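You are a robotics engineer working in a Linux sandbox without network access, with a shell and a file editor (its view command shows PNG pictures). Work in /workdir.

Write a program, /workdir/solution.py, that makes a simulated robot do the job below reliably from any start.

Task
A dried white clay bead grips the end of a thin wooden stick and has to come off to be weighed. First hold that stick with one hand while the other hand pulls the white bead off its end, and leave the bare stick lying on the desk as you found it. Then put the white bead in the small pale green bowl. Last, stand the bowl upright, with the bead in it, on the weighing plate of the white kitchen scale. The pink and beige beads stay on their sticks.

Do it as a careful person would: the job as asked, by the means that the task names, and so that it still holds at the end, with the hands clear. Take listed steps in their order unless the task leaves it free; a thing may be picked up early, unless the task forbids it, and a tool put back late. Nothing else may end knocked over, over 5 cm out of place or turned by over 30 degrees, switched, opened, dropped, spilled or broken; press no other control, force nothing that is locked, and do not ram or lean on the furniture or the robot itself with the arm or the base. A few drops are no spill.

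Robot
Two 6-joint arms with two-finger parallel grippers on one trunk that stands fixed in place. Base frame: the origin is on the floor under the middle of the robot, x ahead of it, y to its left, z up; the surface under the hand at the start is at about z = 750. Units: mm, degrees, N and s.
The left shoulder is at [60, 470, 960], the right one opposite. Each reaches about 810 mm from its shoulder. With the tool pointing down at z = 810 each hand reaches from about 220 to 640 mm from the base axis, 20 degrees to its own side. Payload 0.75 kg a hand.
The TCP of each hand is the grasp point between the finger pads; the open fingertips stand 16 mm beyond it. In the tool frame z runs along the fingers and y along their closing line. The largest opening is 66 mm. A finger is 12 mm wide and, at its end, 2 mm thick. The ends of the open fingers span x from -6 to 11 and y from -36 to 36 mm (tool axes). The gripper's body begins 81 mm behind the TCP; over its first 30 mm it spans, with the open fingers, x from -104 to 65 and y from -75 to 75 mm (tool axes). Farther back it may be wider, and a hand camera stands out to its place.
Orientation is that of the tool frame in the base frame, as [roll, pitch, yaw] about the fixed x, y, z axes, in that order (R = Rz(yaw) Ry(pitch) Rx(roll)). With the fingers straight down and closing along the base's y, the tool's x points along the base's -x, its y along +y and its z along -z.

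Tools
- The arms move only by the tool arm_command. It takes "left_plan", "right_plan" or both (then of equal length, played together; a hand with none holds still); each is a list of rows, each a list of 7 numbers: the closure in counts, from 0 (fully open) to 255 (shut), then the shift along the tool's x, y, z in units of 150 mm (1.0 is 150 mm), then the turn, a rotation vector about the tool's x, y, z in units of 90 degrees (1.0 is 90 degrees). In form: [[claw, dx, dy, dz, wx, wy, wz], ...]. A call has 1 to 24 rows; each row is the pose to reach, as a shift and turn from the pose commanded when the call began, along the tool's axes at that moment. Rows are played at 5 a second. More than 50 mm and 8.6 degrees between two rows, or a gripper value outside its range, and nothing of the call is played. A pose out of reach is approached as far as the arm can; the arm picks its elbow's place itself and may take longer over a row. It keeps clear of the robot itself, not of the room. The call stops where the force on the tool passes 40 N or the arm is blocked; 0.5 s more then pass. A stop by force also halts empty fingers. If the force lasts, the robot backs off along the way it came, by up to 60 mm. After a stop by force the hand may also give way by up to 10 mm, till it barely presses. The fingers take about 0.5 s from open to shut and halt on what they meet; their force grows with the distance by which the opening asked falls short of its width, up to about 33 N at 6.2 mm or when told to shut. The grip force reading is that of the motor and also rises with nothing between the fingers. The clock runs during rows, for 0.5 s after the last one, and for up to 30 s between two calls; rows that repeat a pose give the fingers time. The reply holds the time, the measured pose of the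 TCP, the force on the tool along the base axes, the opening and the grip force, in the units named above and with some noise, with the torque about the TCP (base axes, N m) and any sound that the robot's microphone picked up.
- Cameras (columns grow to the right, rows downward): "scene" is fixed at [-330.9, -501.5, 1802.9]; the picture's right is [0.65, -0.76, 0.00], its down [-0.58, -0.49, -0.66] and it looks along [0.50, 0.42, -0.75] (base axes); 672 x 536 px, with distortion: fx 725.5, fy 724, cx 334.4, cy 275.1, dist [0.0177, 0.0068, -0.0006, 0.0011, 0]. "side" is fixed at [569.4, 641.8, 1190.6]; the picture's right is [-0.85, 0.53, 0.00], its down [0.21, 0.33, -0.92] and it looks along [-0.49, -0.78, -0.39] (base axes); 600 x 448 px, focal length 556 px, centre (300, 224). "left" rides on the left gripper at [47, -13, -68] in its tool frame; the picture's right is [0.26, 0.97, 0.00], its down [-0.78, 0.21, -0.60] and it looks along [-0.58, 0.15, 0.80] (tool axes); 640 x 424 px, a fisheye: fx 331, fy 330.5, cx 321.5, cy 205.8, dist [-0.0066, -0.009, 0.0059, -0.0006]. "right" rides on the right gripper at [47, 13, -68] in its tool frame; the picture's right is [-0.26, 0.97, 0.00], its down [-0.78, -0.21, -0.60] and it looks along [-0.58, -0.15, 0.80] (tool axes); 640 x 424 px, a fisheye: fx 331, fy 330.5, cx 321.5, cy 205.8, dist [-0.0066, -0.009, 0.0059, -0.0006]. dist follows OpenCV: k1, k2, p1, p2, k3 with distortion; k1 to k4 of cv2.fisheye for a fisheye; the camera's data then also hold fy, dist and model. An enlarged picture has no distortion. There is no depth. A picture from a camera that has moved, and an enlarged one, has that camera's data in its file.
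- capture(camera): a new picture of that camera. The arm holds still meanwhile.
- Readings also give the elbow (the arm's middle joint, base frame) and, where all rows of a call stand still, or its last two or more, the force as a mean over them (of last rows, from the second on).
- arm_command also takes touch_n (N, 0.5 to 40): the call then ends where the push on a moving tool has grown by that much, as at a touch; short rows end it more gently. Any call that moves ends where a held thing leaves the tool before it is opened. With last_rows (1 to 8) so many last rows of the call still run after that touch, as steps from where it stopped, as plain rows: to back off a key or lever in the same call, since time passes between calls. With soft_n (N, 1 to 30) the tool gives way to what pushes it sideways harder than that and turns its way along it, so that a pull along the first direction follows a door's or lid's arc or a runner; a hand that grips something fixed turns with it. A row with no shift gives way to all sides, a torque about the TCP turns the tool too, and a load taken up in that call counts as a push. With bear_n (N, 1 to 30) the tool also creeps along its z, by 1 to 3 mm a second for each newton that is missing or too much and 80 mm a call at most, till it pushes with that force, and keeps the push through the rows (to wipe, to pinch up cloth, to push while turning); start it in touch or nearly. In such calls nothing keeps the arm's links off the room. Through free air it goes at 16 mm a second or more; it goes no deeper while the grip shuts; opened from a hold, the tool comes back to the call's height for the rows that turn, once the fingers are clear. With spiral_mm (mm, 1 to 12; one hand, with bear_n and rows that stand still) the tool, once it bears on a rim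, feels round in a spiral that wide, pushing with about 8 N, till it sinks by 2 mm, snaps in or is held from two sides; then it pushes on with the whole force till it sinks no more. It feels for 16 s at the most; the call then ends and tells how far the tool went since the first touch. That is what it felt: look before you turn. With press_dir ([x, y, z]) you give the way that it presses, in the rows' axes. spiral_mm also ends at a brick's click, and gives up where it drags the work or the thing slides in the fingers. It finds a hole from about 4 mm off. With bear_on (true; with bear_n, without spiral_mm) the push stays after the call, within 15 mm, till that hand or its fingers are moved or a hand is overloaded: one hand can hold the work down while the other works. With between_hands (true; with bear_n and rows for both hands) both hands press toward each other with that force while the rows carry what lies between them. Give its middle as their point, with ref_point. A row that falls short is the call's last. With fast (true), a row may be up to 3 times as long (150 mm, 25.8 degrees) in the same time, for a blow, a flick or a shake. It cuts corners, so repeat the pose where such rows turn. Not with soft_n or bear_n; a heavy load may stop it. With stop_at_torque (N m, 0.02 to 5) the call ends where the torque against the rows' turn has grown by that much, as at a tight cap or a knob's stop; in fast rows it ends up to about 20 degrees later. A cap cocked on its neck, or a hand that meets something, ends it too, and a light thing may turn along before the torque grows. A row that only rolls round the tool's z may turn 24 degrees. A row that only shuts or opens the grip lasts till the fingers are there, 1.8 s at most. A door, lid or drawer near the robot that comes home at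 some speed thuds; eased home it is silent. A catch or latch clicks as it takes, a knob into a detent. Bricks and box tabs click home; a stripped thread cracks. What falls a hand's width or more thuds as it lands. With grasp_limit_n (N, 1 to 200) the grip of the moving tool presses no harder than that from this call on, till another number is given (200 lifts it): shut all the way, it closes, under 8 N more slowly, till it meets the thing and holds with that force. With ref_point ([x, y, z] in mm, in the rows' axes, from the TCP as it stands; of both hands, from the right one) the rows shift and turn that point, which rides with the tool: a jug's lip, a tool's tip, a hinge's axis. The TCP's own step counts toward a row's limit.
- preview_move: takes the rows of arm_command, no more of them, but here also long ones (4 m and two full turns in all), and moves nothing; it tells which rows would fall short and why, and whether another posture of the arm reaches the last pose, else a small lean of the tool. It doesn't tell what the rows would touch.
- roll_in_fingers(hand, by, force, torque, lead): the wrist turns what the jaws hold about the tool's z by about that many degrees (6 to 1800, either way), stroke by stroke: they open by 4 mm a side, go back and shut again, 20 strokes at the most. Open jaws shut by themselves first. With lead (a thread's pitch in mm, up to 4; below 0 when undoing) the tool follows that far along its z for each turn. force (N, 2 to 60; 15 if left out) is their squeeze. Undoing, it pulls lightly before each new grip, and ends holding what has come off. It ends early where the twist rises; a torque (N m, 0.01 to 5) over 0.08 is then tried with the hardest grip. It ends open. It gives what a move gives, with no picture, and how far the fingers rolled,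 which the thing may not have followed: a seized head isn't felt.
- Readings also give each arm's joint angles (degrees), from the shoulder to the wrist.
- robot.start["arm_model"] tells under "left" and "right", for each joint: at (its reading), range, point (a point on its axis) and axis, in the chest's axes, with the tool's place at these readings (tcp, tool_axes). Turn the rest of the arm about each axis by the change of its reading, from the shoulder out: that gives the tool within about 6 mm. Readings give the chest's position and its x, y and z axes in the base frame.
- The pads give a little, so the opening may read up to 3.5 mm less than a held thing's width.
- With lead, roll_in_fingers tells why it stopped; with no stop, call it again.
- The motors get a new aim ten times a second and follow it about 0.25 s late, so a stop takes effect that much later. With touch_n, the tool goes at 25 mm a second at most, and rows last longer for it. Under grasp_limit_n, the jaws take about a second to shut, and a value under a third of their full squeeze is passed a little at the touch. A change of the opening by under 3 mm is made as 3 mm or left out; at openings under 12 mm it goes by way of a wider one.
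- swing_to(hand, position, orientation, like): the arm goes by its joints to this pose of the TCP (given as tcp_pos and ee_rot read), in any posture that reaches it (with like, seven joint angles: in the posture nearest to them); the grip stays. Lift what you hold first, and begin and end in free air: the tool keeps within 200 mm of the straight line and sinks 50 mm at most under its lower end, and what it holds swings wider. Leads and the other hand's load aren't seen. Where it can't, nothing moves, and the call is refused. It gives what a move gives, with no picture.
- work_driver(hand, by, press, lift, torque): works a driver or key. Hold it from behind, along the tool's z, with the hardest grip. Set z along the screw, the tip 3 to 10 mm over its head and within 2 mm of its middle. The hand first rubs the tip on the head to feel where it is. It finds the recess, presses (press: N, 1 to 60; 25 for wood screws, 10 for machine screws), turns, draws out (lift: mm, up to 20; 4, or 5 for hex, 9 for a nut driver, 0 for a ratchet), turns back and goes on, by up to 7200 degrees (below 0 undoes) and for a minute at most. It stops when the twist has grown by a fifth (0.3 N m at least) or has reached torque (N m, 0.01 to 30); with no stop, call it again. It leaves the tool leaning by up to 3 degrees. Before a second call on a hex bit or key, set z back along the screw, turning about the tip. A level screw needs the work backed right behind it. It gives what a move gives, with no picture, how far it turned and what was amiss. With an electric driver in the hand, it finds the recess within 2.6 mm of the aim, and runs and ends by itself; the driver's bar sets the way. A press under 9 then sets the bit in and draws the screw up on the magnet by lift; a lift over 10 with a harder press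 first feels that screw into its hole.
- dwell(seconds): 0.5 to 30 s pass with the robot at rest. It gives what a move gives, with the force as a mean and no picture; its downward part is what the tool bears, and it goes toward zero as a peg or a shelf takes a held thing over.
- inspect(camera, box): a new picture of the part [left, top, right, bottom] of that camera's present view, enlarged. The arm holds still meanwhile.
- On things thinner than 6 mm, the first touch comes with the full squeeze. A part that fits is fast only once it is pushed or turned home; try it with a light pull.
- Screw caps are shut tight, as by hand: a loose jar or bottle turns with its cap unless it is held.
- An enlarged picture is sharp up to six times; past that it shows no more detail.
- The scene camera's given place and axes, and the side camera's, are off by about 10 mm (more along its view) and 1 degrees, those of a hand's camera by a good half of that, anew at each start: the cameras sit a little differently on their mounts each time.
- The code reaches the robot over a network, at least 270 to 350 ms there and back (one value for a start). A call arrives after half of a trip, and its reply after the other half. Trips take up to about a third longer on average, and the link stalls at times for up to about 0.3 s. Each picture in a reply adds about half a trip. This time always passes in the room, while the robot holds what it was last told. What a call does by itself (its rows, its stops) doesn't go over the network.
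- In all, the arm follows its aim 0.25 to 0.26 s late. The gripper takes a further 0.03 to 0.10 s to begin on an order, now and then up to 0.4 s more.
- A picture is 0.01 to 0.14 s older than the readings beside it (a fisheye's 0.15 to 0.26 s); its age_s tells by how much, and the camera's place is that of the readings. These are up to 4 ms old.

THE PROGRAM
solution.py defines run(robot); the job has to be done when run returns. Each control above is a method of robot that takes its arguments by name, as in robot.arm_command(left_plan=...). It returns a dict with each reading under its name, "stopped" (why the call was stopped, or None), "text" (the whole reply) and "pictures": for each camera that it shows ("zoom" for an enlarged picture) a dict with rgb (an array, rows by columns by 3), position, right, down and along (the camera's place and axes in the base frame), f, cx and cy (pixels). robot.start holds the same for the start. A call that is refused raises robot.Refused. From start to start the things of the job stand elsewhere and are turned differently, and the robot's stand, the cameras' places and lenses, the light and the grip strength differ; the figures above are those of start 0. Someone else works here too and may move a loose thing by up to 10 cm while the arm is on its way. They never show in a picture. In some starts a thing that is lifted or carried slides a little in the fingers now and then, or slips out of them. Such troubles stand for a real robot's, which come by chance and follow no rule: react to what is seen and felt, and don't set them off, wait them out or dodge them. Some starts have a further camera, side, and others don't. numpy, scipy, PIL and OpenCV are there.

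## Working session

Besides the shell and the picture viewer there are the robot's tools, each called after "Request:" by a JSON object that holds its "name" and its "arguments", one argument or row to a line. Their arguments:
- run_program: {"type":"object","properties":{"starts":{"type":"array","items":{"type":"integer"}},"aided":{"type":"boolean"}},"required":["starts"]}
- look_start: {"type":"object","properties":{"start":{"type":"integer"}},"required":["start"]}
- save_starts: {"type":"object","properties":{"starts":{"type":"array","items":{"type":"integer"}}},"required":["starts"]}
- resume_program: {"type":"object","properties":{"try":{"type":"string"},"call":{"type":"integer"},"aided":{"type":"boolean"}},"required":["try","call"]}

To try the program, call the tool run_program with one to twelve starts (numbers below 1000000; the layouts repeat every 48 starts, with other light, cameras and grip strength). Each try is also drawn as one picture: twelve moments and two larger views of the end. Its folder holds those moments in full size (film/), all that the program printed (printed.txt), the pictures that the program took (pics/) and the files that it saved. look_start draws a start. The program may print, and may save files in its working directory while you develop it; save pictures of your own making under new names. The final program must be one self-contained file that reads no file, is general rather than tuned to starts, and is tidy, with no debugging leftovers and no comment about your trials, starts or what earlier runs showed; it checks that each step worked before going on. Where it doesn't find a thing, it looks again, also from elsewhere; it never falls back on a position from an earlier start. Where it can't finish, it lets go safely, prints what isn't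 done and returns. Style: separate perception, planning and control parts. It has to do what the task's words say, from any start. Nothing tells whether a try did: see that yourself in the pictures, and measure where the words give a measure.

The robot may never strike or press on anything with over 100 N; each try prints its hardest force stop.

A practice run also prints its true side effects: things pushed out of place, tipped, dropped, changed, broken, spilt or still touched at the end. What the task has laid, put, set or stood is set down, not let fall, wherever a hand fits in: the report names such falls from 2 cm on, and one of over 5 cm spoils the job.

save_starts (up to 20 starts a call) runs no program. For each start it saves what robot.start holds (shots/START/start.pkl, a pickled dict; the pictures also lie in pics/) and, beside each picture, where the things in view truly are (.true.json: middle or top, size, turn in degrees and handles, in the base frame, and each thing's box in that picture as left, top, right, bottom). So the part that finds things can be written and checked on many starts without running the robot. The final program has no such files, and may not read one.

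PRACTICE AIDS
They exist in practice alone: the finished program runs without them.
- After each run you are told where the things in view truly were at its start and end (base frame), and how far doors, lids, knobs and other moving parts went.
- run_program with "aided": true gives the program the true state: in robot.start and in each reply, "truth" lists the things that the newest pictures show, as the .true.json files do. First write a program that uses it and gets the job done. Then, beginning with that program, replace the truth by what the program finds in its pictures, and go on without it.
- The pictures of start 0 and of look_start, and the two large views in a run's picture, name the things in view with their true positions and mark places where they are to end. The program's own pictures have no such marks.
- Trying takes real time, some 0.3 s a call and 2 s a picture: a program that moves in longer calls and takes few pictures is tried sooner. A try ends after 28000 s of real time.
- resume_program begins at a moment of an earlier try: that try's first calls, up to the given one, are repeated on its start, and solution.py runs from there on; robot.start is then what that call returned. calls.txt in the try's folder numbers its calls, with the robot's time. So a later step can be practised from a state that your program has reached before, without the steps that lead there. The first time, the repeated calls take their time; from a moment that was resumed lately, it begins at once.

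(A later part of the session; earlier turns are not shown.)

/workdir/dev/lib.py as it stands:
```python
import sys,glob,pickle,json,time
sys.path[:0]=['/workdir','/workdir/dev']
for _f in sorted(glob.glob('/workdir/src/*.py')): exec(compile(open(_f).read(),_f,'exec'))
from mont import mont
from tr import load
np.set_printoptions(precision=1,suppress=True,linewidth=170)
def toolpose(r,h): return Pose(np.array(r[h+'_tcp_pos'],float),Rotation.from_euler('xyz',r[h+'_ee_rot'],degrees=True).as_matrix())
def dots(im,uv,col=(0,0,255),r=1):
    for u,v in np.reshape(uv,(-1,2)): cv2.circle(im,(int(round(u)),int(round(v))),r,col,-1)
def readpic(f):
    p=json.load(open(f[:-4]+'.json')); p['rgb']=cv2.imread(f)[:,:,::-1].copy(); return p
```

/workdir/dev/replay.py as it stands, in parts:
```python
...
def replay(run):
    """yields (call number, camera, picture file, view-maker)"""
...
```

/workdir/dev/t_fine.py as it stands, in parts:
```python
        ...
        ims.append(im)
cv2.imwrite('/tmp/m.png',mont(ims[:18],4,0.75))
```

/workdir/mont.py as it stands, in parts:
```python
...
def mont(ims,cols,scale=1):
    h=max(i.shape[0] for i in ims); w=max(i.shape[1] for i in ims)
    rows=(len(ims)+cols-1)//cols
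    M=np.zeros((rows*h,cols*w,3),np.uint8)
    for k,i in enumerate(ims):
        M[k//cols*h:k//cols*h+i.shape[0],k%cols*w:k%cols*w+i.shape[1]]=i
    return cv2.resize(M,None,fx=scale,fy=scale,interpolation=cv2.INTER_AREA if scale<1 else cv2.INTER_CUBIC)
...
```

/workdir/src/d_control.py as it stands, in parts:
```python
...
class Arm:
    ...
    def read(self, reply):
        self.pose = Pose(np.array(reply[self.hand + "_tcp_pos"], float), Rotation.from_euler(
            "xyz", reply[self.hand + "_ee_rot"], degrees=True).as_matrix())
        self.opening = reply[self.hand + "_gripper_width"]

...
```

Request:
{"name": "run_program", "arguments": {
  "starts": [26,27,28,29,30,31]
}}

```text
start 26: the program ran to its end; ended at 264 s after 149 calls; force stops 0; side effects: none; picture: runs/012_start26/film.png
truly, at the start (base frame, mm): white bead stick middle [333.0, 36.0, 756.0], turned -90.0 degrees; white clay bead middle [296.0, 21.0, 760.0], turned -90.0 degrees; bead bowl top [305.0, -281.0, 757.0], turned 40.0 degrees; bead bowl middle [305.0, -281.0, 767.0], turned 40.0 degrees; kitchen scale pan top [328.0, 250.0, 768.0], turned -90.0 degrees; tablet next key middle [557.0, -318.0, 852.0], slid to -0.0 (shut 0.0, open 1.0); tablet back key middle [545.0, -306.0, 827.0], slid to -0.0 (shut 0.0, open 1.0); kitchen scale tare button middle [247.0, 211.0, 769.0], slid to -0.0 (shut 0.0, open 2.0); pointed clay offcut middle [485.0, 21.0, 755.0]; tablet power key middle [527.0, -287.0, 787.0], slid to -0.0 (shut 0.0, open 1.0); clay trimming middle [455.0, -44.0, 754.0], turned -90.0 degrees; kitchen scale middle [310.0, 250.0, 759.0], turned -90.0 degrees; green modelling tool middle [483.0, -78.0, 756.0], turned 37.0 degrees; white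 tablet middle [608.0, -244.0, 818.0], turned -136.0 degrees; tablet holder middle [611.0, -247.0, 817.0], turned to 0.1 degrees (shut 0.0, open -45.0); blue clay ball middle [465.0, 285.0, 769.0]
truly, at the end (base frame, mm): white bead stick middle [338.0, 37.0, 752.0], turned -69.0 degrees; white clay bead middle [339.0, 240.0, 785.0], turned 112.0 degrees; bead bowl top [335.0, 247.0, 775.0], turned 55.0 degrees; bead bowl middle [335.0, 247.0, 785.0], turned 55.0 degrees; kitchen scale pan top [328.0, 250.0, 768.0], turned -90.0 degrees; kitchen scale middle [310.0, 250.0, 759.0], turned -90.0 degrees; kitchen scale tare button middle [247.0, 211.0, 769.0], slid to -0.0 (shut 0.0, open 2.0); blue clay ball middle [465.0, 285.0, 769.0]; white work tile middle [495.0, 310.0, 753.0], turned -88.0 degrees; large display base middle [500.0, -460.0, 802.0], turned -90.0 degrees; tablet next key middle [557.0, -318.0, 852.0], slid to -0.0 (shut 0.0, open 1.0); tablet back key middle [545.0, -306.0, 827.0], slid to -0.0 (shut 0.0, open 1.0); clear clay roller middle [495.0, 413.0, 762.0], turned -89.0 degrees; turntable plate middle [500.0, -460.0, 791.0], turned to -0.0 degrees (shut 0.0, open 360.0); tablet power key middle [527.0, -287.0, 787.0], slid to -0.0 (shut 0.0, open 1.0); pink clay ball middle [530.0, 345.0, 768.0]
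truly, parts that move: tablet next key slides from 0 (shut) to 1 (open) mm: -0 at the start, -0 to -0 on the way, -0 at the end; tablet back key slides from 0 (shut) to 1 (open) mm: -0 at the start, -0 to -0 on the way, -0 at the end; kitchen scale tare button slides from 0 (shut) to 2 (open) mm: -0 at the start, -0 to -0 on the way, -0 at the end; tablet power key slides from 0 (shut) to 1 (open) mm: -0 at the start, -0 to -0 on the way, -0 at the end; tablet holder turns from 0 (shut) to -45 (open) degrees: 0.1 at the start, 0.1 to 0.1 on the way, 0.1 at the end; turntable plate turns from 0 (shut) to 360 (open) degrees: -0 at the start, -0 to -0 on the way, -0 at the end
[20] FAULT stick_lift
[21] While trying to pull the white bead off its stick: the stick slipped out of the fingers.

start 27: the program ran to its end; ended at 208 s after 119 calls; force stops 0; side effects: none; picture: runs/012_start27/film.png
truly, at the start (base frame, mm): white bead stick middle [383.0, 86.0, 756.0], turned -90.0 degrees; white clay bead middle [346.0, 71.0, 760.0], turned -90.0 degrees; bead bowl top [311.0, -70.0, 757.0], turned -35.0 degrees; bead bowl middle [311.0, -70.0, 767.0], turned -35.0 degrees; kitchen scale pan top [378.0, 300.0, 768.0], turned -90.0 degrees; kitchen scale tare button middle [297.0, 261.0, 769.0], slid to -0.0 (shut 0.0, open 2.0); kitchen scale middle [360.0, 300.0, 759.0], turned -90.0 degrees; green modelling tool middle [533.0, -28.0, 756.0], turned 37.0 degrees; blue clay ball middle [515.0, 335.0, 769.0]; steel detail rod middle [594.0, -70.0, 756.0], turned 36.0 degrees; pointed clay offcut middle [535.0, 71.0, 755.0]; tablet back key middle [595.0, -256.0, 827.0], slid to -0.0 (shut 0.0, open 1.0); tablet next key middle [607.0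, -268.0, 852.0], slid to -0.0 (shut 0.0, open 1.0); tablet power key middle [577.0, -237.0, 787.0], slid to -0.0 (shut 0.0, open 1.0); big clay offcut middle [602.0, -27.0, 755.0]; lamp head middle [702.0, -90.0, 1115.0], turned to 15.0 degrees (shut 0.0, open 30.0)
truly, at the end (base frame, mm): white bead stick middle [384.0, 85.0, 752.0], turned 111.0 degrees; white clay bead middle [367.0, 288.0, 786.0], turned 128.0 degrees; bead bowl top [371.0, 301.0, 775.0], turned -7.0 degrees; bead bowl middle [371.0, 301.0, 785.0], turned -7.0 degrees; kitchen scale pan top [378.0, 300.0, 768.0], turned -90.0 degrees; kitchen scale middle [360.0, 300.0, 759.0], turned -90.0 degrees; kitchen scale tare button middle [297.0, 261.0, 769.0], slid to -0.0 (shut 0.0, open 2.0); blue clay ball middle [515.0, 335.0, 769.0]; large display base middle [550.0, -410.0, 802.0], turned -90.0 degrees; turntable plate middle [550.0, -410.0, 791.0], turned to -0.0 degrees (shut 0.0, open 360.0); modelling turntable middle [550.0, -410.0, 766.0], turned -90.0 degrees; white work tile middle [545.0, 360.0, 753.0], turned -88.0 degrees; tablet next key middle [607.0, -268.0, 852.0], slid to -0.0 (shut 0.0, open 1.0); tablet back key middle [595.0, -256.0, 827.0], slid to -0.0 (shut 0.0, open 1.0); tablet power key middle [577.0, -237.0, 787.0], slid to -0.0 (shut 0.0, open 1.0); pink paint pan middle [500.0, -535.0, 756.0], turned -90.0 degrees
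truly, parts that move: kitchen scale tare button slides from 0 (shut) to 2 (open) mm: -0 at the start, -0 to -0 on the way, -0 at the end; tablet back key slides from 0 (shut) to 1 (open) mm: -0 at the start, -0 to -0 on the way, -0 at the end; tablet next key slides from 0 (shut) to 1 (open) mm: -0 at the start, -0 to -0 on the way, -0 at the end; tablet power key slides from 0 (shut) to 1 (open) mm: -0 at the start, -0 to -0 on the way, -0 at the end; lamp head turns from 0 (shut) to 30 (open) degrees: 15 at the start, 15 to 15 on the way, 15 at the end; turntable plate turns from 0 (shut) to 360 (open) degrees: -0 at the start, -0 to -0 on the way, -0 at the end
[21] FAULT stick_meet
[22] While trying to pull the white bead off its stick: the stick slipped out of the fingers.

start 28: the program ran to its end; ended at 255 s after 147 calls; force stops 0; side effects: none; picture: runs/012_start28/film.png
truly, at the start (base frame, mm): white bead stick middle [383.0, 36.0, 756.0], turned -90.0 degrees; white clay bead middle [346.0, 21.0, 760.0], turned -90.0 degrees; bead bowl top [303.0, -257.0, 757.0], turned -69.0 degrees; bead bowl middle [303.0, -257.0, 767.0], turned -69.0 degrees; kitchen scale pan top [378.0, 250.0, 768.0], turned -90.0 degrees; tablet next key middle [607.0, -318.0, 852.0], slid to -0.0 (shut 0.0, open 1.0); tablet back key middle [595.0, -306.0, 827.0], slid to -0.0 (shut 0.0, open 1.0); tablet power key middle [577.0, -287.0, 787.0], slid to -0.0 (shut 0.0, open 1.0); kitchen scale tare button middle [297.0, 211.0, 769.0], slid to -0.0 (shut 0.0, open 2.0); kitchen scale middle [360.0, 250.0, 759.0], turned -90.0 degrees; white tablet middle [658.0, -244.0, 818.0], turned -136.0 degrees; tablet holder middle [661.0, -247.0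, 817.0], turned to 0.1 degrees (shut 0.0, open -45.0); steel detail rod middle [594.0, -120.0, 756.0], turned 36.0 degrees; green modelling tool middle [533.0, -78.0, 756.0], turned 37.0 degrees; large display base middle [550.0, -460.0, 802.0], turned -90.0 degrees; turntable plate middle [550.0, -460.0, 791.0], turned to -0.0 degrees (shut 0.0, open 360.0)
truly, at the end (base frame, mm): white bead stick middle [386.0, 35.0, 752.0], turned 113.0 degrees; white clay bead middle [399.0, 259.0, 785.0], turned 67.0 degrees; bead bowl top [393.0, 262.0, 775.0], turned -9.0 degrees; bead bowl middle [393.0, 262.0, 785.0], turned -9.0 degrees; kitchen scale pan top [378.0, 250.0, 768.0], turned -90.0 degrees; kitchen scale middle [360.0, 250.0, 759.0], turned -90.0 degrees; kitchen scale tare button middle [297.0, 211.0, 769.0], slid to -0.0 (shut 0.0, open 2.0); blue clay ball middle [515.0, 285.0, 769.0]; white work tile middle [545.0, 310.0, 753.0], turned -88.0 degrees; large display base middle [550.0, -460.0, 802.0], turned -90.0 degrees; clear clay roller middle [545.0, 413.0, 762.0], turned -89.0 degrees; turntable plate middle [550.0, -460.0, 791.0], turned to -0.0 degrees (shut 0.0, open 360.0); tablet back key middle [595.0, -306.0, 827.0], slid to -0.0 (shut 0.0, open 1.0); tablet next key middle [607.0, -318.0, 852.0], slid to -0.0 (shut 0.0, open 1.0); tablet power key middle [577.0, -287.0, 787.0], slid to -0.0 (shut 0.0, open 1.0); clear rolling paddle middle [515.0, 495.0, 767.0], turned -94.0 degrees
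truly, parts that move: tablet next key slides from 0 (shut) to 1 (open) mm: -0 at the start, -0 to -0 on the way, -0 at the end; tablet back key slides from 0 (shut) to 1 (open) mm: -0 at the start, -0 to -0 on the way, -0 at the end; tablet power key slides from 0 (shut) to 1 (open) mm: -0 at the start, -0 to -0 on the way, -0 at the end; kitchen scale tare button slides from 0 (shut) to 2 (open) mm: -0 at the start, -0 to -0 on the way, -0 at the end; tablet holder turns from 0 (shut) to -45 (open) degrees: 0.1 at the start, 0.1 to 0.1 on the way, 0.1 at the end; turntable plate turns from 0 (shut) to 360 (open) degrees: -0 at the start, -0 to -0 on the way, -0 at the end
[31] FAULT stick_pull
[33] While trying to pull the white bead off its stick: a hand lost its hold in the pull.

start 29: the program ran to its end; ended at 231 s after 136 calls; force stops 0; side effects: none; picture: runs/012_start29/film.png
truly, at the start (base frame, mm): white bead stick middle [333.0, 36.0, 756.0], turned -90.0 degrees; white clay bead middle [296.0, 21.0, 760.0], turned -90.0 degrees; bead bowl top [282.0, -220.0, 757.0], turned -69.0 degrees; bead bowl middle [282.0, -220.0, 767.0], turned -69.0 degrees; kitchen scale pan top [328.0, 250.0, 768.0], turned -90.0 degrees; tablet next key middle [557.0, -318.0, 852.0], slid to -0.0 (shut 0.0, open 1.0); tablet back key middle [545.0, -306.0, 827.0], slid to -0.0 (shut 0.0, open 1.0); tablet power key middle [527.0, -287.0, 787.0], slid to -0.0 (shut 0.0, open 1.0); white tablet middle [608.0, -244.0, 818.0], turned -136.0 degrees; tablet holder middle [611.0, -247.0, 817.0], turned to 0.1 degrees (shut 0.0, open -45.0); lamp head middle [652.0, -140.0, 1115.0], turned to 15.0 degrees (shut 0.0, open 30.0); large display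 base middle [500.0, -460.0, 802.0], turned -90.0 degrees; tablet case stand middle [624.0, -261.0, 794.0], turned to 0.0 degrees (shut 0.0, open -40.0); turntable plate middle [500.0, -460.0, 791.0], turned to -0.0 degrees (shut 0.0, open 360.0); pink tablet case middle [578.0, -212.0, 756.0], turned -136.0 degrees; kitchen scale tare button middle [247.0, 211.0, 769.0], slid to -0.0 (shut 0.0, open 2.0)
truly, at the end (base frame, mm): white bead stick middle [334.0, 34.0, 752.0], turned -69.0 degrees; white clay bead middle [339.0, 232.0, 785.0], turned 87.0 degrees; bead bowl top [326.0, 240.0, 775.0], turned -30.0 degrees; bead bowl middle [326.0, 240.0, 785.0], turned -30.0 degrees; kitchen scale pan top [328.0, 250.0, 768.0], turned -90.0 degrees; kitchen scale middle [310.0, 250.0, 759.0], turned -90.0 degrees; kitchen scale tare button middle [247.0, 211.0, 769.0], slid to -0.0 (shut 0.0, open 2.0); blue clay ball middle [465.0, 285.0, 769.0]; white work tile middle [495.0, 310.0, 753.0], turned -88.0 degrees; clear clay roller middle [495.0, 413.0, 762.0], turned -89.0 degrees; tablet back key middle [545.0, -306.0, 827.0], slid to -0.0 (shut 0.0, open 1.0); tablet next key middle [557.0, -318.0, 852.0], slid to -0.0 (shut 0.0, open 1.0); large display base middle [500.0, -460.0, 802.0], turned -90.0 degrees; tablet power key middle [527.0, -287.0, 787.0], slid to -0.0 (shut 0.0, open 1.0); pink clay ball middle [530.0, 345.0, 768.0]; turntable plate middle [500.0, -460.0, 791.0], turned to -0.0 degrees (shut 0.0, open 360.0)
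truly, parts that move: tablet next key slides from 0 (shut) to 1 (open) mm: -0 at the start, -0 to -0 on the way, -0 at the end; tablet back key slides from 0 (shut) to 1 (open) mm: -0 at the start, -0 to -0 on the way, -0 at the end; tablet power key slides from 0 (shut) to 1 (open) mm: -0 at the start, -0 to -0 on the way, -0 at the end; tablet holder turns from 0 (shut) to -45 (open) degrees: 0.1 at the start, 0.1 to 0.1 on the way, 0.1 at the end; lamp head turns from 0 (shut) to 30 (open) degrees: 15 at the start, 15 to 15 on the way, 15 at the end; tablet case stand turns from 0 (shut) to -40 (open) degrees: 0 at the start, 0 to 0 on the way, 0 at the end; turntable plate turns from 0 (shut) to 360 (open) degrees: -0 at the start, -0 to -0 on the way, -0 at the end; kitchen scale tare button slides from 0 (shut) to 2 (open) mm: -0 at the start, -0 to -0 on the way, -0 at the end
[30] FAULT bead_pull
[33] While trying to pull the white bead off its stick: a hand lost its hold in the pull.

start 30: the program ran to its end; ended at 469 s after 290 calls; force stops 0; side effects: case tipped; case was pushed out of place; case stand was changed; case holder was changed; picture: runs/012_start30/film.png
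truly, at the start (base frame, mm): white bead stick middle [333.0, 36.0, 756.0], turned -90.0 degrees; white clay bead middle [296.0, 21.0, 760.0], turned -90.0 degrees; bead bowl top [293.0, -260.0, 757.0], turned 78.0 degrees; bead bowl middle [293.0, -260.0, 767.0], turned 78.0 degrees; kitchen scale pan top [328.0, 250.0, 768.0], turned -90.0 degrees; kitchen scale tare button middle [247.0, 211.0, 769.0], slid to -0.0 (shut 0.0, open 2.0); pointed clay offcut middle [485.0, 21.0, 755.0]; kitchen scale middle [310.0, 250.0, 759.0], turned -90.0 degrees; green modelling tool middle [483.0, -78.0, 756.0], turned 37.0 degrees; blue clay ball middle [465.0, 285.0, 769.0]; creased clay boot middle [553.0, -28.0, 758.0]; lamp head middle [652.0, -140.0, 1115.0], turned to 15.0 degrees (shut 0.0, open 30.0); smooth clay boot middle [613.0, 61.0, 783.0]; tablet next key middle [557.0, -318.0, 852.0], slid to -0.0 (shut 0.0, open 1.0); grey craft mat middle [565.0, -49.0, 751.0], turned -90.0 degrees; big clay offcut middle [552.0, -77.0, 755.0]
truly, at the end (base frame, mm): white bead stick middle [333.0, 36.0, 752.0], turned -69.0 degrees; bead bowl top [295.0, -98.0, 757.0], turned 91.0 degrees; bead bowl middle [295.0, -98.0, 767.0], turned 91.0 degrees; kitchen scale pan top [328.0, 250.0, 768.0], turned -90.0 degrees; kitchen scale middle [310.0, 250.0, 759.0], turned -90.0 degrees; kitchen scale tare button middle [247.0, 211.0, 769.0], slid to -0.0 (shut 0.0, open 2.0); blue clay ball middle [465.0, 285.0, 769.0]; white work tile middle [495.0, 310.0, 753.0], turned -88.0 degrees; large display base middle [500.0, -460.0, 802.0], turned -90.0 degrees; clear clay roller middle [495.0, 413.0, 762.0], turned -89.0 degrees; turntable plate middle [500.0, -460.0,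 791.0], turned to -0.0 degrees (shut 0.0, open 360.0); pink clay ball middle [530.0, 345.0, 768.0]; clear rolling paddle middle [465.0, 495.0, 767.0], turned -94.0 degrees; tablet power key middle [540.0, -289.0, 778.0], slid to -0.0 (shut 0.0, open 1.0); modelling turntable middle [500.0, -460.0, 766.0], turned -90.0 degrees; black clay ball middle [538.0, 275.0, 765.0]
truly, parts that move: kitchen scale tare button slides from 0 (shut) to 2 (open) mm: -0 at the start, -0 to -0 on the way, -0 at the end; lamp head turns from 0 (shut) to 30 (open) degrees: 15 at the start, 15 to 15 on the way, 15 at the end; tablet next key slides from 0 (shut) to 1 (open) mm: -0 at the start, -0 to -0 on the way, -0 at the end; tablet back key slides from 0 (shut) to 1 (open) mm: -0 at the start, -0 to -0 on the way, -0 at the end; tablet power key slides from 0 (shut) to 1 (open) mm: -0 at the start, -0 to -0 on the way, -0 at the end; turntable plate turns from 0 (shut) to 360 (open) degrees: -0 at the start, -0 to -0 on the way, -0 at the end; tablet holder turns from 0 (shut) to -45 (open) degrees: 0.1 at the start, 0.1 to 29.8 on the way, 29.8 at the end; tablet case stand turns from 0 (shut) to -40 (open) degrees: 0 at the start, -40 to 0 on the way, -40 at the end
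[30] FAULT bead_off
[31] While trying to pull the white bead off its stick: a hand lost its hold in the pull.
[104] While trying to stand the bowl on the scale: the bead is not in the bowl.
[117] While trying to put the bead in the bowl: the white bead went out of sight.
[148] While trying to put the bead in the bowl: the white bead is not to be seen.
[186] While trying to put the bead in the bowl: the white bead is not to be seen.
[208] While trying to put the bead in the bowl: the white bead went out of sight.
[227] While trying to put the bead in the bowl: the white bead went out of sight.
[248] While trying to put the bead in the bowl: the white bead went out of sight.
[269] While trying to put the bead in the bowl: the white bead went out of sight.
[288] While trying to put the bead in the bowl: the white bead went out of sight.
[290] Not done: put the bead in the bowl.
[290] Not done: stand the bowl on the scale.

start 31: the program ran to its end; ended at 373 s after 245 calls; force stops 0; side effects: none; picture: runs/012_start31/film.png
truly, at the start (base frame, mm): white bead stick middle [333.0, 36.0, 756.0], turned -90.0 degrees; white clay bead middle [296.0, 21.0, 760.0], turned -90.0 degrees; bead bowl top [243.0, -158.0, 757.0], turned 39.0 degrees; bead bowl middle [243.0, -158.0, 767.0], turned 39.0 degrees; kitchen scale pan top [328.0, 250.0, 768.0], turned -90.0 degrees; kitchen scale tare button middle [247.0, 211.0, 769.0], slid to -0.0 (shut 0.0, open 2.0); clay trimming middle [455.0, -44.0, 754.0], turned -90.0 degrees; green modelling tool middle [483.0, -78.0, 756.0], turned 37.0 degrees; lamp head middle [652.0, -140.0, 1115.0], turned to 15.0 degrees (shut 0.0, open 30.0); tablet next key middle [557.0, -318.0, 852.0], slid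 to -0.0 (shut 0.0, open 1.0); tablet back key middle [545.0, -306.0, 827.0], slid to -0.0 (shut 0.0, open 1.0); kitchen scale middle [310.0, 250.0, 759.0], turned -90.0 degrees; tablet power key middle [527.0, -287.0, 787.0], slid to -0.0 (shut 0.0, open 1.0); steel detail rod middle [544.0, -120.0, 756.0], turned 36.0 degrees; pointed clay offcut middle [485.0, 21.0, 755.0]; big clay offcut middle [552.0, -77.0, 755.0]
truly, at the end (base frame, mm): white bead stick middle [331.0, 35.0, 752.0], turned -69.0 degrees; white clay bead middle [329.0, 259.0, 785.0], turned 157.0 degrees; bead bowl top [329.0, 252.0, 775.0], turned -169.0 degrees; bead bowl middle [329.0, 252.0, 785.0], turned -169.0 degrees; kitchen scale pan top [328.0, 250.0, 768.0], turned -90.0 degrees; kitchen scale middle [310.0, 250.0, 759.0], turned -90.0 degrees; kitchen scale tare button middle [247.0, 211.0, 769.0], slid to -0.0 (shut 0.0, open 2.0); blue clay ball middle [465.0, 285.0, 769.0]; white work tile middle [495.0, 310.0, 753.0], turned -88.0 degrees; clear clay roller middle [495.0, 413.0, 762.0], turned -89.0 degrees; tablet back key middle [545.0, -306.0, 827.0], slid to -0.0 (shut 0.0, open 1.0); tablet next key middle [557.0, -318.0, 852.0], slid to -0.0 (shut 0.0, open 1.0); large display base middle [500.0, -460.0, 802.0], turned -90.0 degrees; tablet power key middle [527.0, -287.0, 787.0], slid to -0.0 (shut 0.0, open 1.0); turntable plate middle [500.0, -460.0, 791.0], turned to -0.0 degrees (shut 0.0, open 360.0); pink clay ball middle [530.0, 345.0, 768.0]
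truly, parts that move: kitchen scale tare button slides from 0 (shut) to 2 (open) mm: -0 at the start, -0 to -0 on the way, -0 at the end; lamp head turns from 0 (shut) to 30 (open) degrees: 15 at the start, 15 to 15 on the way, 15 at the end; tablet next key slides from 0 (shut) to 1 (open) mm: -0 at the start, -0 to -0 on the way, -0 at the end; tablet back key slides from 0 (shut) to 1 (open) mm: -0 at the start, -0 to -0 on the way, -0 at the end; tablet power key slides from 0 (shut) to 1 (open) mm: -0 at the start, -0 to -0 on the way, -0 at the end; turntable plate turns from 0 (shut) to 360 (open) degrees: -0 at the start, -0 to -0 on the way, -0 at the end; tablet holder turns from 0 (shut) to -45 (open) degrees: 0.1 at the start, 0.1 to 0.1 on the way, 0.1 at the end
[45] FAULT bead_way
[85] While trying to stand the bowl on the scale: the bead is not in the bowl.
[91] While trying to stand the bowl on the scale: the bead is not in the bowl.
[97] While trying to stand the bowl on the scale: the bead is not in the bowl.
[103] While trying to stand the bowl on the scale: the bead is not in the bowl.
[153] While trying to stand the bowl on the scale: the bead is not in the bowl.
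```

```bash
cd /workdir; sed -n '/>> draw_bead/,$p' runs/012_start30/log.txt | grep -vE "grip.*66" | sed -E 's/ e \[.*\] F/ F/' | cut -c1-150 | head -150
```

```text
>> draw_bead
   30 mv t=53 r [342.7 -22.2 830.3] F [11.6, 14.1, -8.7] w 16.3 q [ 48 -48  90  60  29  89]
!! FAULT bead_off
   31 mv t=57 r [ 343.9 -212.7  813.6] F [10.5, 9.5, -7.7] w 0.0 q [ 42 -57 100   0  47  90]
!! While trying to pull the white bead off its stick: a hand lost its hold in the pull.
>> pull_bead
>> take_bead
   32 grip right (44,) w 44.4 g 0.1
   33 mv t=62 l [338.9  49.4 801.8] F [-10.0, 10.1, 3.0] w 2.6 q [ -49  -47   91  -44   29 -103]
   33 mv t=62 r [340.  -79.3 912.7] F [4.8, 2.3, -7.4] w 44.4 q [ 43 -64  98  50  38  97]
   34 mv t=63 r [339.3 -43.9 860.9] F [-8.9, -11.0, 5.0] w 44.4 q [ 47 -54  94  57  31  91]
   35 MISS white bead [403.7   6.  820.1] h 0.0 fit 0.19 out 0.15 [0. 0.] [400.5   8.7 813. ]
>> return_stick
>> lay_stick
   36 mv t=70 l [341.2  46.9 799.1] F [-10.1, 15.6, 0.9] w 2.6 q [-57 -37  65   0  61 -78]
   37 mv t=71 l [340.   45.4 776.2] F [2.1, -2.9, 4.9] w 2.6 q [-57 -34  66   0  58 -77]
   38 mv t=73 l [340.5  44.9 765.6] F [-0.9, 2.6, 12.4] w 2.6 q [-57 -33  66   0  57 -77]
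   40 grip left (14,) w 13.4 g 0.0
   41 mv t=77 l [340.1  47.1 784.7] F [2.7, -4.8, -8.2] w 13.7 q [-57 -35  66   0  59 -77]
   42 mv t=83 r [ 308.3 -337.5  929.3] F [13.0, 8.3, -1.6] w 44.4 q [ 28 -88 115   1  62   0]
   43 mv t=84 l [339.9  47.5 832.6] F [-1.1, 0.3, -8.5] w 13.7 q [-57 -40  64   0  66 -77]
   45 mv t=91 l [302.9  96.2 914.7] F [8.9, -14.7, -1.9] w 66.0 q [-57 -57  78   0  70   0]
   46 see bare stick [335.9  52.  747.6] h 20.1 fit 0.82 out 0.82 [0. 0.] 
>> put_bead
>> fetch_bead
   47 mv t=93 l [310.8  64.2 945.6] F [-8.8, 15.8, -3.2] w 66.0 q [-58 -53  65   0  78   0]
   48 see white bead [ 392.1 -114.2  769.7] h 0.0 fit 0.65 out 0.76 [0. 0.] 
   49 mv t=96 l [311.2 335.7 930.7] F [11.2, -7.2, -0.4] w 66.0 q [-27 -87 114  -1  63   1]
   51 mv t=100 r [ 247.2 -304.2  948.9] F [11.4, 9.1, -1.2] w 66.0 q [ 41 -95 118   0  67   0]
   52 see bowl [ 335.  -204.2  784.2] h 0.0 fit 0.72 out 1.00 [-0.2  0.5] 
   53 mv t=104 r [ 392.7 -112.7  876.4] F [-14.2, -15.8, -1.8] w 66.0 q [ 47 -47  67   0  70 -15]
   54 see white bead [ 397.2 -144.8  764.2] h 0.0 fit 0.75 out 1.00 [0. 0.] 
   55 mv t=106 r [ 397.7 -141.9  868.7] F [12.3, 14.2, -3.6] w 66.0 q [ 44 -49  74   0  66   0]
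   56 see white bead [ 396.2 -144.5  761.6] h 0.0 fit 0.77 out 1.00 [0. 0.] 
   57 MISS stick with the white bead [ 397.5 -143.7  756. ] h 144.0 fit 0.17 out 0.00 [0. 0.] [ 393.7 -144.   761.6]
   58 grip right (40,) w 40.1 g 0.0
   59 mv t=111 r [ 406.7 -135.1  823.6] F [-14.6, -12.0, 3.2] w 40.1 q [ 44 -44  73   0  60   0]
   60 see white bead [ 396.3 -144.3  761. ] h 0.0 fit 0.78 out 1.00 [0. 0.] 
   61 mv t=113 r [ 413.3 -129.1  797.6] F [-14.5, -14.2, 2.8] w 40.1 q [ 44 -40  71   0  58   0]
   62 see white bead [ 396.  -144.1  760.9] h 0.0 fit 0.78 out 1.00 [0. 0.] 
   64 mv t=116 r [ 398.2 -142.2  789.2] F [13.4, 12.9, -8.1] w 40.1 q [ 44 -42  78   0  54   0]
   65 mv t=118 r [ 398.3 -141.8  773.1] F [0.2, -0.4, 4.6] w 40.1 q [ 44 -40  78   0  52   0]
   66 grip right (0,) w 19.0 g 33.1
   67 mv t=121 r [ 398.2 -143.6  809.8] F [-1.8, -3.0, -10.2] w 19.0 q [ 44 -44  77   0  58  -1]
   68 mv t=123 r [ 351.3 -187.3  817.9] F [13.4, 11.6, -5.8] w 19.0 q [ 44 -55  95   0  50   1]
   69 see bowl [ 337.6 -203.9  782.8] h 0.0 fit 0.52 out 0.48 [-0.1  0.8] 
   70 mv t=125 r [ 339.7 -201.2  807.1] F [11.7, 12.9, -5.8] w 19.0 q [ 44 -56 100   0  46   0]
   71 mv t=127 r [ 339.1 -201.6  778. ] F [-2.8, -2.8, 5.9] w 19.0 q [ 44 -52 101   1  41  -1]
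   72 measure_bowl [ 336.8 -203.2  782.2] d [-0.9  0.7 -0.6] out 0.49 [-0.1  0.5]
   73 grip right (30,) w 30.0 g 0.0
   74 mv t=131 r [ 341.  -202.6  819.4] F [-2.4, -1.0, -11.0] w 30.0 q [ 44 -58  99   0  49   0]
   75 mv t=133 r [ 341.5 -202.2  833.2] F [-3.1, -1.2, -11.1] w 30.0 q [ 44 -59  98   0  51   0]
   77 mv t=136 r [ 291.5 -246.8  949.9] F [10.5, 9.8, -2.2] w 66.0 q [ 44 -82 104   0  67   0]
   78 see bowl [ 337.1 -204.7  784.5] h 0.0 fit 0.65 out 1.00 [0.1 0.8] 
   78 see white bead [ 337.1 -205.4  772.6] h 0.0 fit 0.66 out 0.85 [0. 0.] 
>> weigh_bowl
   79 mv t=138 r [ 291.2 -247.2  950. ] F [-8.7, -7.0, -3.4] w 66.0 q [ 44 -82 104   0  68   0]
   80 see bowl [ 337.4 -204.6  784.1] h 0.0 fit 0.65 out 1.00 [-0.2  0.6] 
   80 see white bead [ 337.  -205.5  772.8] h 0.0 fit 0.66 out 0.86 [0. 0.] 
>> relay_bowl right
   81 mv t=141 r [ 262.5 -155.8  914.1] F [-8.2, -13.1, -0.3] w 66.0 q [ 57 -70  96   0  64   0]
>> pick_bowl right
   83 mv t=143 r [ 367.1 -216.   888.8] F [-16.1, -8.0, -0.2] w 66.0 q [ 32 -59  87  17  71 -35]
   84 see bowl [ 339.8 -206.3  782.2] h 0.0 fit 0.64 out 1.00 [0.1 1. ] 
   85 mv t=146 r [ 363.6 -199.4  836.1] F [4.0, 1.8, 6.1] w 66.0 q [ 34 -52  88  17  64 -34]
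   86 see bowl [ 338.3 -205.4  781.5] h 0.0 fit 0.62 out 0.80 [0.2 1. ] 
   87 grip right (22,) w 22.3 g 0.2
   88 mv t=149 r [ 381.5 -226.   809.6] F [-13.1, -7.8, 4.9] w 22.3 q [ 30 -48  88  17  62 -39]
   89 see bowl [ 337.7 -206.8  780.8] h 0.0 fit 0.51 out 0.59 [-0.6  0.3] 
   90 mv t=152 r [ 374.9 -224.4  781.5] F [5.4, 1.9, 5.7] w 22.3 q [ 30 -47  91  18  55 -41]
   91 grip right (0,) w 4.1 g 32.9
   93 mv t=156 r [ 374.1 -223.8  798.8] F [-3.9, -1.3, -10.6] w 3.8 q [ 30 -49  91  18  58 -41]
   94 measure_bowl [ 338.4 -208.4  800.6] d [ 1.6 -2.2  2.2] out 0.46 [ 0.3 -1.5]
>> carry_bowl [ 295. -100.  750.]
   95 mv t=160 r [ 334.6 -111.4  800.5] F [-12.6, -14.6, 1.1] w 3.8 q [ 46 -42  78  17  62 -33]
   96 measure_bowl [ 295.3 -102.3  798.3] d [-1.5  0.1 -3.2] out 0.44 [0.4 0.3]
>> set_bowl_down
   97 mv t=162 r [ 334.8 -107.4  784. ] F [-9.6, -11.3, 8.3] w 3.8 q [ 46 -40  77  18  61 -34]
   99 grip right (18,) w 17.8 g 0.0
  100 mv t=167 r [ 346.4 -111.8  823.3] F [-2.1, -2.2, -9.9] w 17.8 q [ 45 -43  74  17  68 -34]
  101 mv t=168 r [ 346.9 -112.1  834.4] F [-2.7, -2.0, -10.1] w 17.8 q [ 45 -44  73  17  69 -33]
  103 mv t=172 r [ 262.3 -150.3  951.1] F [8.7, 12.3, -2.1] w 66.0 q [ 58 -72  92   0  70   0]
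  104 see bowl [293.9 -97.  784.3] h 0.0 fit 0.74 out 1.00 [-0.1  0.7] 
  104 MISS white bead [308.4 -91.3 766.9] h 0.0 fit 0.53 out 0.19 [0. 0.] [312.4 -90.5 768.8]
!! While trying to stand the bowl on the scale: the bead is not in the bowl.
>> put_bead
>> fetch_bead
  105 mv t=174 r [ 260.9 -148.6  936.6] F [2.4, 2.9, 8.0] w 66.0 q [ 58 -71  93  -1  68   0]
  106 MISS white bead [317.6 -93.  762.8] h 0.0 fit 0.50 out 0.28 [0. 0.] [313.4 -89.5 768.8]
  108 mv t=179 r [ 508.2 -300.7  920.7] F [-20.6, -7.7, -4.1] w 66.0 q [ 20 -51  66   1  75  -1]
  109 see white bead [ 645.9 -248.9  760.5] h 0.0 fit 0.65 out 0.62 [0. 0.] 
  110 mv t=182 r [ 263.5 -150.4  945.8] F [9.9, 14.9, -1.7] w 66.0 q [ 58 -71  91  -1  70   1]
  111 see bowl [293.8 -96.9 784.6] h 0.0 fit 0.74 out 1.00 [-0.   0.8] 
  112 mv t=187 r [ 610.2 -260.7  860.8] F [-24.0, -9.3, -0.8] w 66.0 q [ 21 -38  58   1  51  44]
  113 MISS white bead [ 610.1 -322.4  760.5] h 0.0 fit 0.53 out 0.22 [0. 0.] [ 605.4 -320.9  760.5]
  114 mv t=191 r [ 572.7 -276.2  911.8] F [-3.6, -2.4, -8.9] w 66.0 q [ 21 -39  48   0  77   0]
  115 see white bead [ 576.1 -140.7  760.5] h 0.0 fit 0.62 out 0.60 [0. 0.] 
  116 mv t=194 r [ 558.3 -160.   871.9] F [2.1, -1.3, 5.8] w 66.0 q [ 32 -37  52  -1  59  45]
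  117 MISS white bead [ 613.7 -203.2  760.5] h 0.0 fit 0.27 out 0.18 [0. 0.] [ 616.6 -211.2  760.5]
!! While trying to put the bead in the bowl: the white bead went out of sight.
>> put_bead
>> fetch_bead
  118 mv t=197 r [ 522.  -173.   926.5] F [-26.6, -17.2, -6.3] w 66.0 q [ 33 -35  38   0  88   0]
  119 MISS white bead [ 604.7 -176.3  770.2] h 0.0 fit 0.38 out 0.36 [0. 0.] [ 607.6 -172.2  760.5]
  121 mv t=202 r [ 310.1 -338.2  933.4] F [13.4, 8.3, 0.6] w 66.0 q [ 28 -88 114   0  63   0]
  122 mv t=204 l [236.8 249.2 925.3] F [-5.1, 10.1, -2.3] w 66.0 q [-52 -87 115   0  62   0]
  123 MISS white bead [239.  232.1 795.8] h 0.0 fit 0.46 out 0.42 [0. 0.] [242.  220.5 760.5]
  125 mv t=207 l [307.8 338.2 929.3] F [-10.3, 4.7, -2.8] w 66.0 q [-28 -87 114   0  63   1]
  126 mv t=210 r [ 270.2 -147.6  922.1] F [-7.2, -14.3, -3.6] w 66.0 q [ 57 -68  93   0  66   0]
  127 MISS white bead [317.9 -90.7 760.5] h 0.0 fit 0.55 out 0.28 [0. 0.] [315.5 -87.  760.5]
  128 mv t=213 r [ 229.3 -354.   926.5] F [10.7, 8.9, -1.7] w 66.0 q [  34 -103  129    0   63   -1]
  129 MISS white bead [ 166.9 -327.   765.2] h 0.0 fit 0.30 out 0.19 [0. 0.] [ 170.5 -324.5  760.5]
  130 mv t=216 r [ 380.  -343.5  921.4] F [-13.9, -4.6, -3.7] w 66.0 q [ 21 -75 102   0  64   0]
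  131 MISS white bead [ 548.  -262.   760.5] h 0.0 fit 0.43 out 0.62 [0. 0.] [ 546.5 -261.5  760.5]
  132 mv t=219 r [ 245.4 -211.6  924.6] F [-7.8, -12.7, -4.4] w 66.0 q [ 55 -80 107   0  63   0]
  133 MISS white bead [309.2 -85.7 760.5] h 0.0 fit 0.27 out 0.19 [0. 0.] [313.  -82.  760.5]
  134 mv t=222 r [ 390.7 -197.2  924.4] F [-14.1, -10.9, -3.5] w 66.0 q [ 39 -61  81   0  70   0]
  135 MISS white bead [ 422.8 -259.2  771.1] h 0.0 fit 0.31 out 0.44 [0. 0.] [ 425.  -265.   760.5]
  136 mv t=224 r [ 312.7 -336.6  932.4] F [12.8, 7.2, -1.0] w 66.0 q [ 28 -87 114   0  63  -1]
  137 mv t=228 l [255.9  57.8 921.8] F [-6.0, 15.8, -3.3] w 66.0 q [-65 -56  73   1  73  -1]
  138 MISS white bead [160.  -18.  760.5] h 0.0 fit 0.47 out 0.00 [0. 0.] [160.  -18.  760.5]
  139 mv t=230 l [399.1  48.5 924.6] F [-15.0, 18.6, -4.3] w 66.0 q [-51 -37  42   0  86   0]
  140 MISS white bead [ 493.7 -111.7  760.5] h 0.0 fit 0.27 out 0.24 [0. 0.] [ 498.5 -120.   760.5]
  141 mv t=234 l [245.4 209.4 927.2] F [8.6, -11.0, 0.4] w 66.0 q [-55 -81 107   0  63   0]
  142 MISS white bead [238.9 229.1 830.8] h 0.0 fit 0.46 out 0.49 [0. 0.] [242.5 221.5 760.5]
  143 mv t=236 l [389.6 200.6 922.3] F [-12.7, 9.1, -1.4] w 66.0 q [-39 -61  82   0  70   0]
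  144 MISS white bead [427.5 255.2 774.2] h 0.0 fit 0.37 out 0.39 [0. 0.] [428.  253.  760.5]
  145 mv t=240 l [229.2 353.8 927.2] F [8.6, -8.2, 0.4] w 66.0 q [ -34 -103  129    0   63    0]
  146 MISS white bead [231.9 320.1 804.2] h 0.0 fit 0.41 out 0.47 [0. 0.] [236.5 308.  760.5]
  147 mv t=243 l [380.5 343.  922.5] F [-12.4, 4.3, -2.0] w 66.0 q [-21 -75 102   0  64   0]
  148 MISS white bead [491.8 374.3 812.2] h 0.0 fit 0.41 out 0.49 [0. 0.] [546.5 378.5 760.5]
!! While trying to put the bead in the bowl: the white bead is not to be seen.
>> put_bead
>> fetch_bead
  149 mv t=245 l [311.7 339.7 930.3] F [12.8, -5.3, -1.2] w 66.0 q [-27 -87 114   0  63   0]
  150 mv t=248 r [ 523.1 -178.   921.9] F [-26.7, -17.1, -6.0] w 66.0 q [ 32 -35  38   0  88   0]
  151 MISS white bead [ 609.1 -172.   761. ] h 0.0 fit 0.39 out 0.36 [0. 0.] [ 607.6 -167.7  760.5]
  153 mv t=252 r [ 310.5 -337.2  931.1] F [13.0, 7.7, 1.7] w 66.0 q [ 28 -87 114   0  63  -1]
  154 mv t=254 l [235.9 248.5 925.5] F [-6.0, 8.3, -1.1] w 66.0 q [-52 -87 114   0  62   0]
  155 MISS white bead [237.7 234.3 808.8] h 0.0 fit 0.46 out 0.43 [0. 0.] [242.  220.5 760.5]
  157 mv t=258 l [245.1 368.2 925.8] F [9.2, -6.6, -0.5] w 66.0 q [ -28 -101  128   -1   63    0]
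  158 see white bead [235.8 223.2 760.5] h 0.0 fit 0.61 out 0.50 [0. 0.] 
  159 mv t=260 l [308.6 339.8 928.3] F [-10.2, 4.6, -3.0] w 66.0 q [-28 -87 114   0  63   0]
  160 mv t=262 r [ 260.8 -151.8  945.9] F [-8.0, -14.7, -4.2] w 66.0 q [ 58 -72  92  -1  70   1]
  161 see bowl [293.9 -96.3 783.8] h 0.0 fit 0.75 out 1.00 [-0.3  0.2] 
  162 mv t=265 r [ 310.6 -335.4  931.5] F [12.6, 7.9, 1.0] w 66.0 q [ 28 -87 114   1  63   0]
  163 mv t=268 l [238.  222.2 869.5] F [-5.6, 9.5, 1.8] w 66.0 q [-54 -76 115   0  51  29]
  164 MISS white bead [241.8 233.4 810.7] h 0.0 fit 0.46 out 0.43 [0. 0.] [241.8 217.2 760.5]
  165 mv t=271 l [199.5 273.5 927.1] F [8.6, -9.2, -1.9] w 66.0 q [-55 -95 122   0  63   0]
  166 MISS white bead [231.1 240.6 810.4] h 0.0 fit 0.44 out 0.46 [0. 0.] [243.3 220.2 760.5]
```

View /workdir/runs/012_start30/film.png

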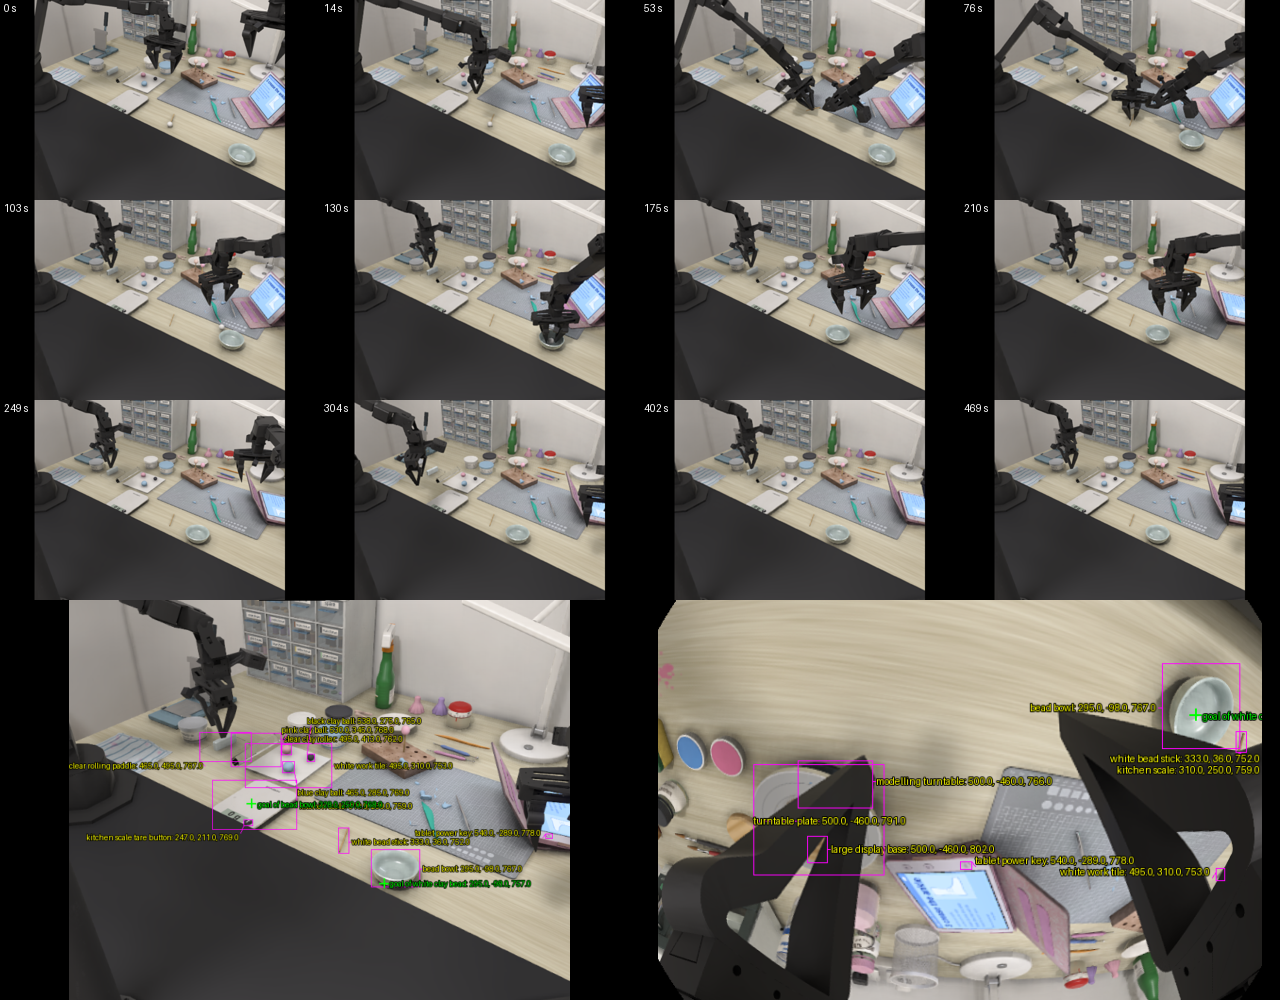

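```bash
cd /workdir; cat > dev/calls.py <<'E'
"""calls.py RUN cols scale n n n [map] -> /tmp/m.png"""
exec(open('/workdir/dev/replay.py').read())
run,cols,sc=sys.argv[1],int(sys.argv[2]),float(sys.argv[3]); ns=[int(a) for a in sys.argv[4:] if a.isdigit()]; maps=[a for a in sys.argv[4:] if not a.isdigit()]
ims=[]
for n,cam,f,v,pic,arms in replay(run):
    if n in ns:
        im=cv2.imread(f); cv2.putText(im,str(n),(5,25),0,0.8,(0,0,255),2); ims.append(im)
        for k in maps: ims.append(cv2.cvtColor((v.maps[k]*v.lit*255).astype(np.uint8),cv2.COLOR_GRAY2BGR))
    if n>max(ns): break
cv2.imwrite('/tmp/m.png',mont(ims,cols,sc))
E
python3 dev/calls.py runs/012_start30 3 0.7 80 86 89 94 96 104
```

```text
(no output)
```

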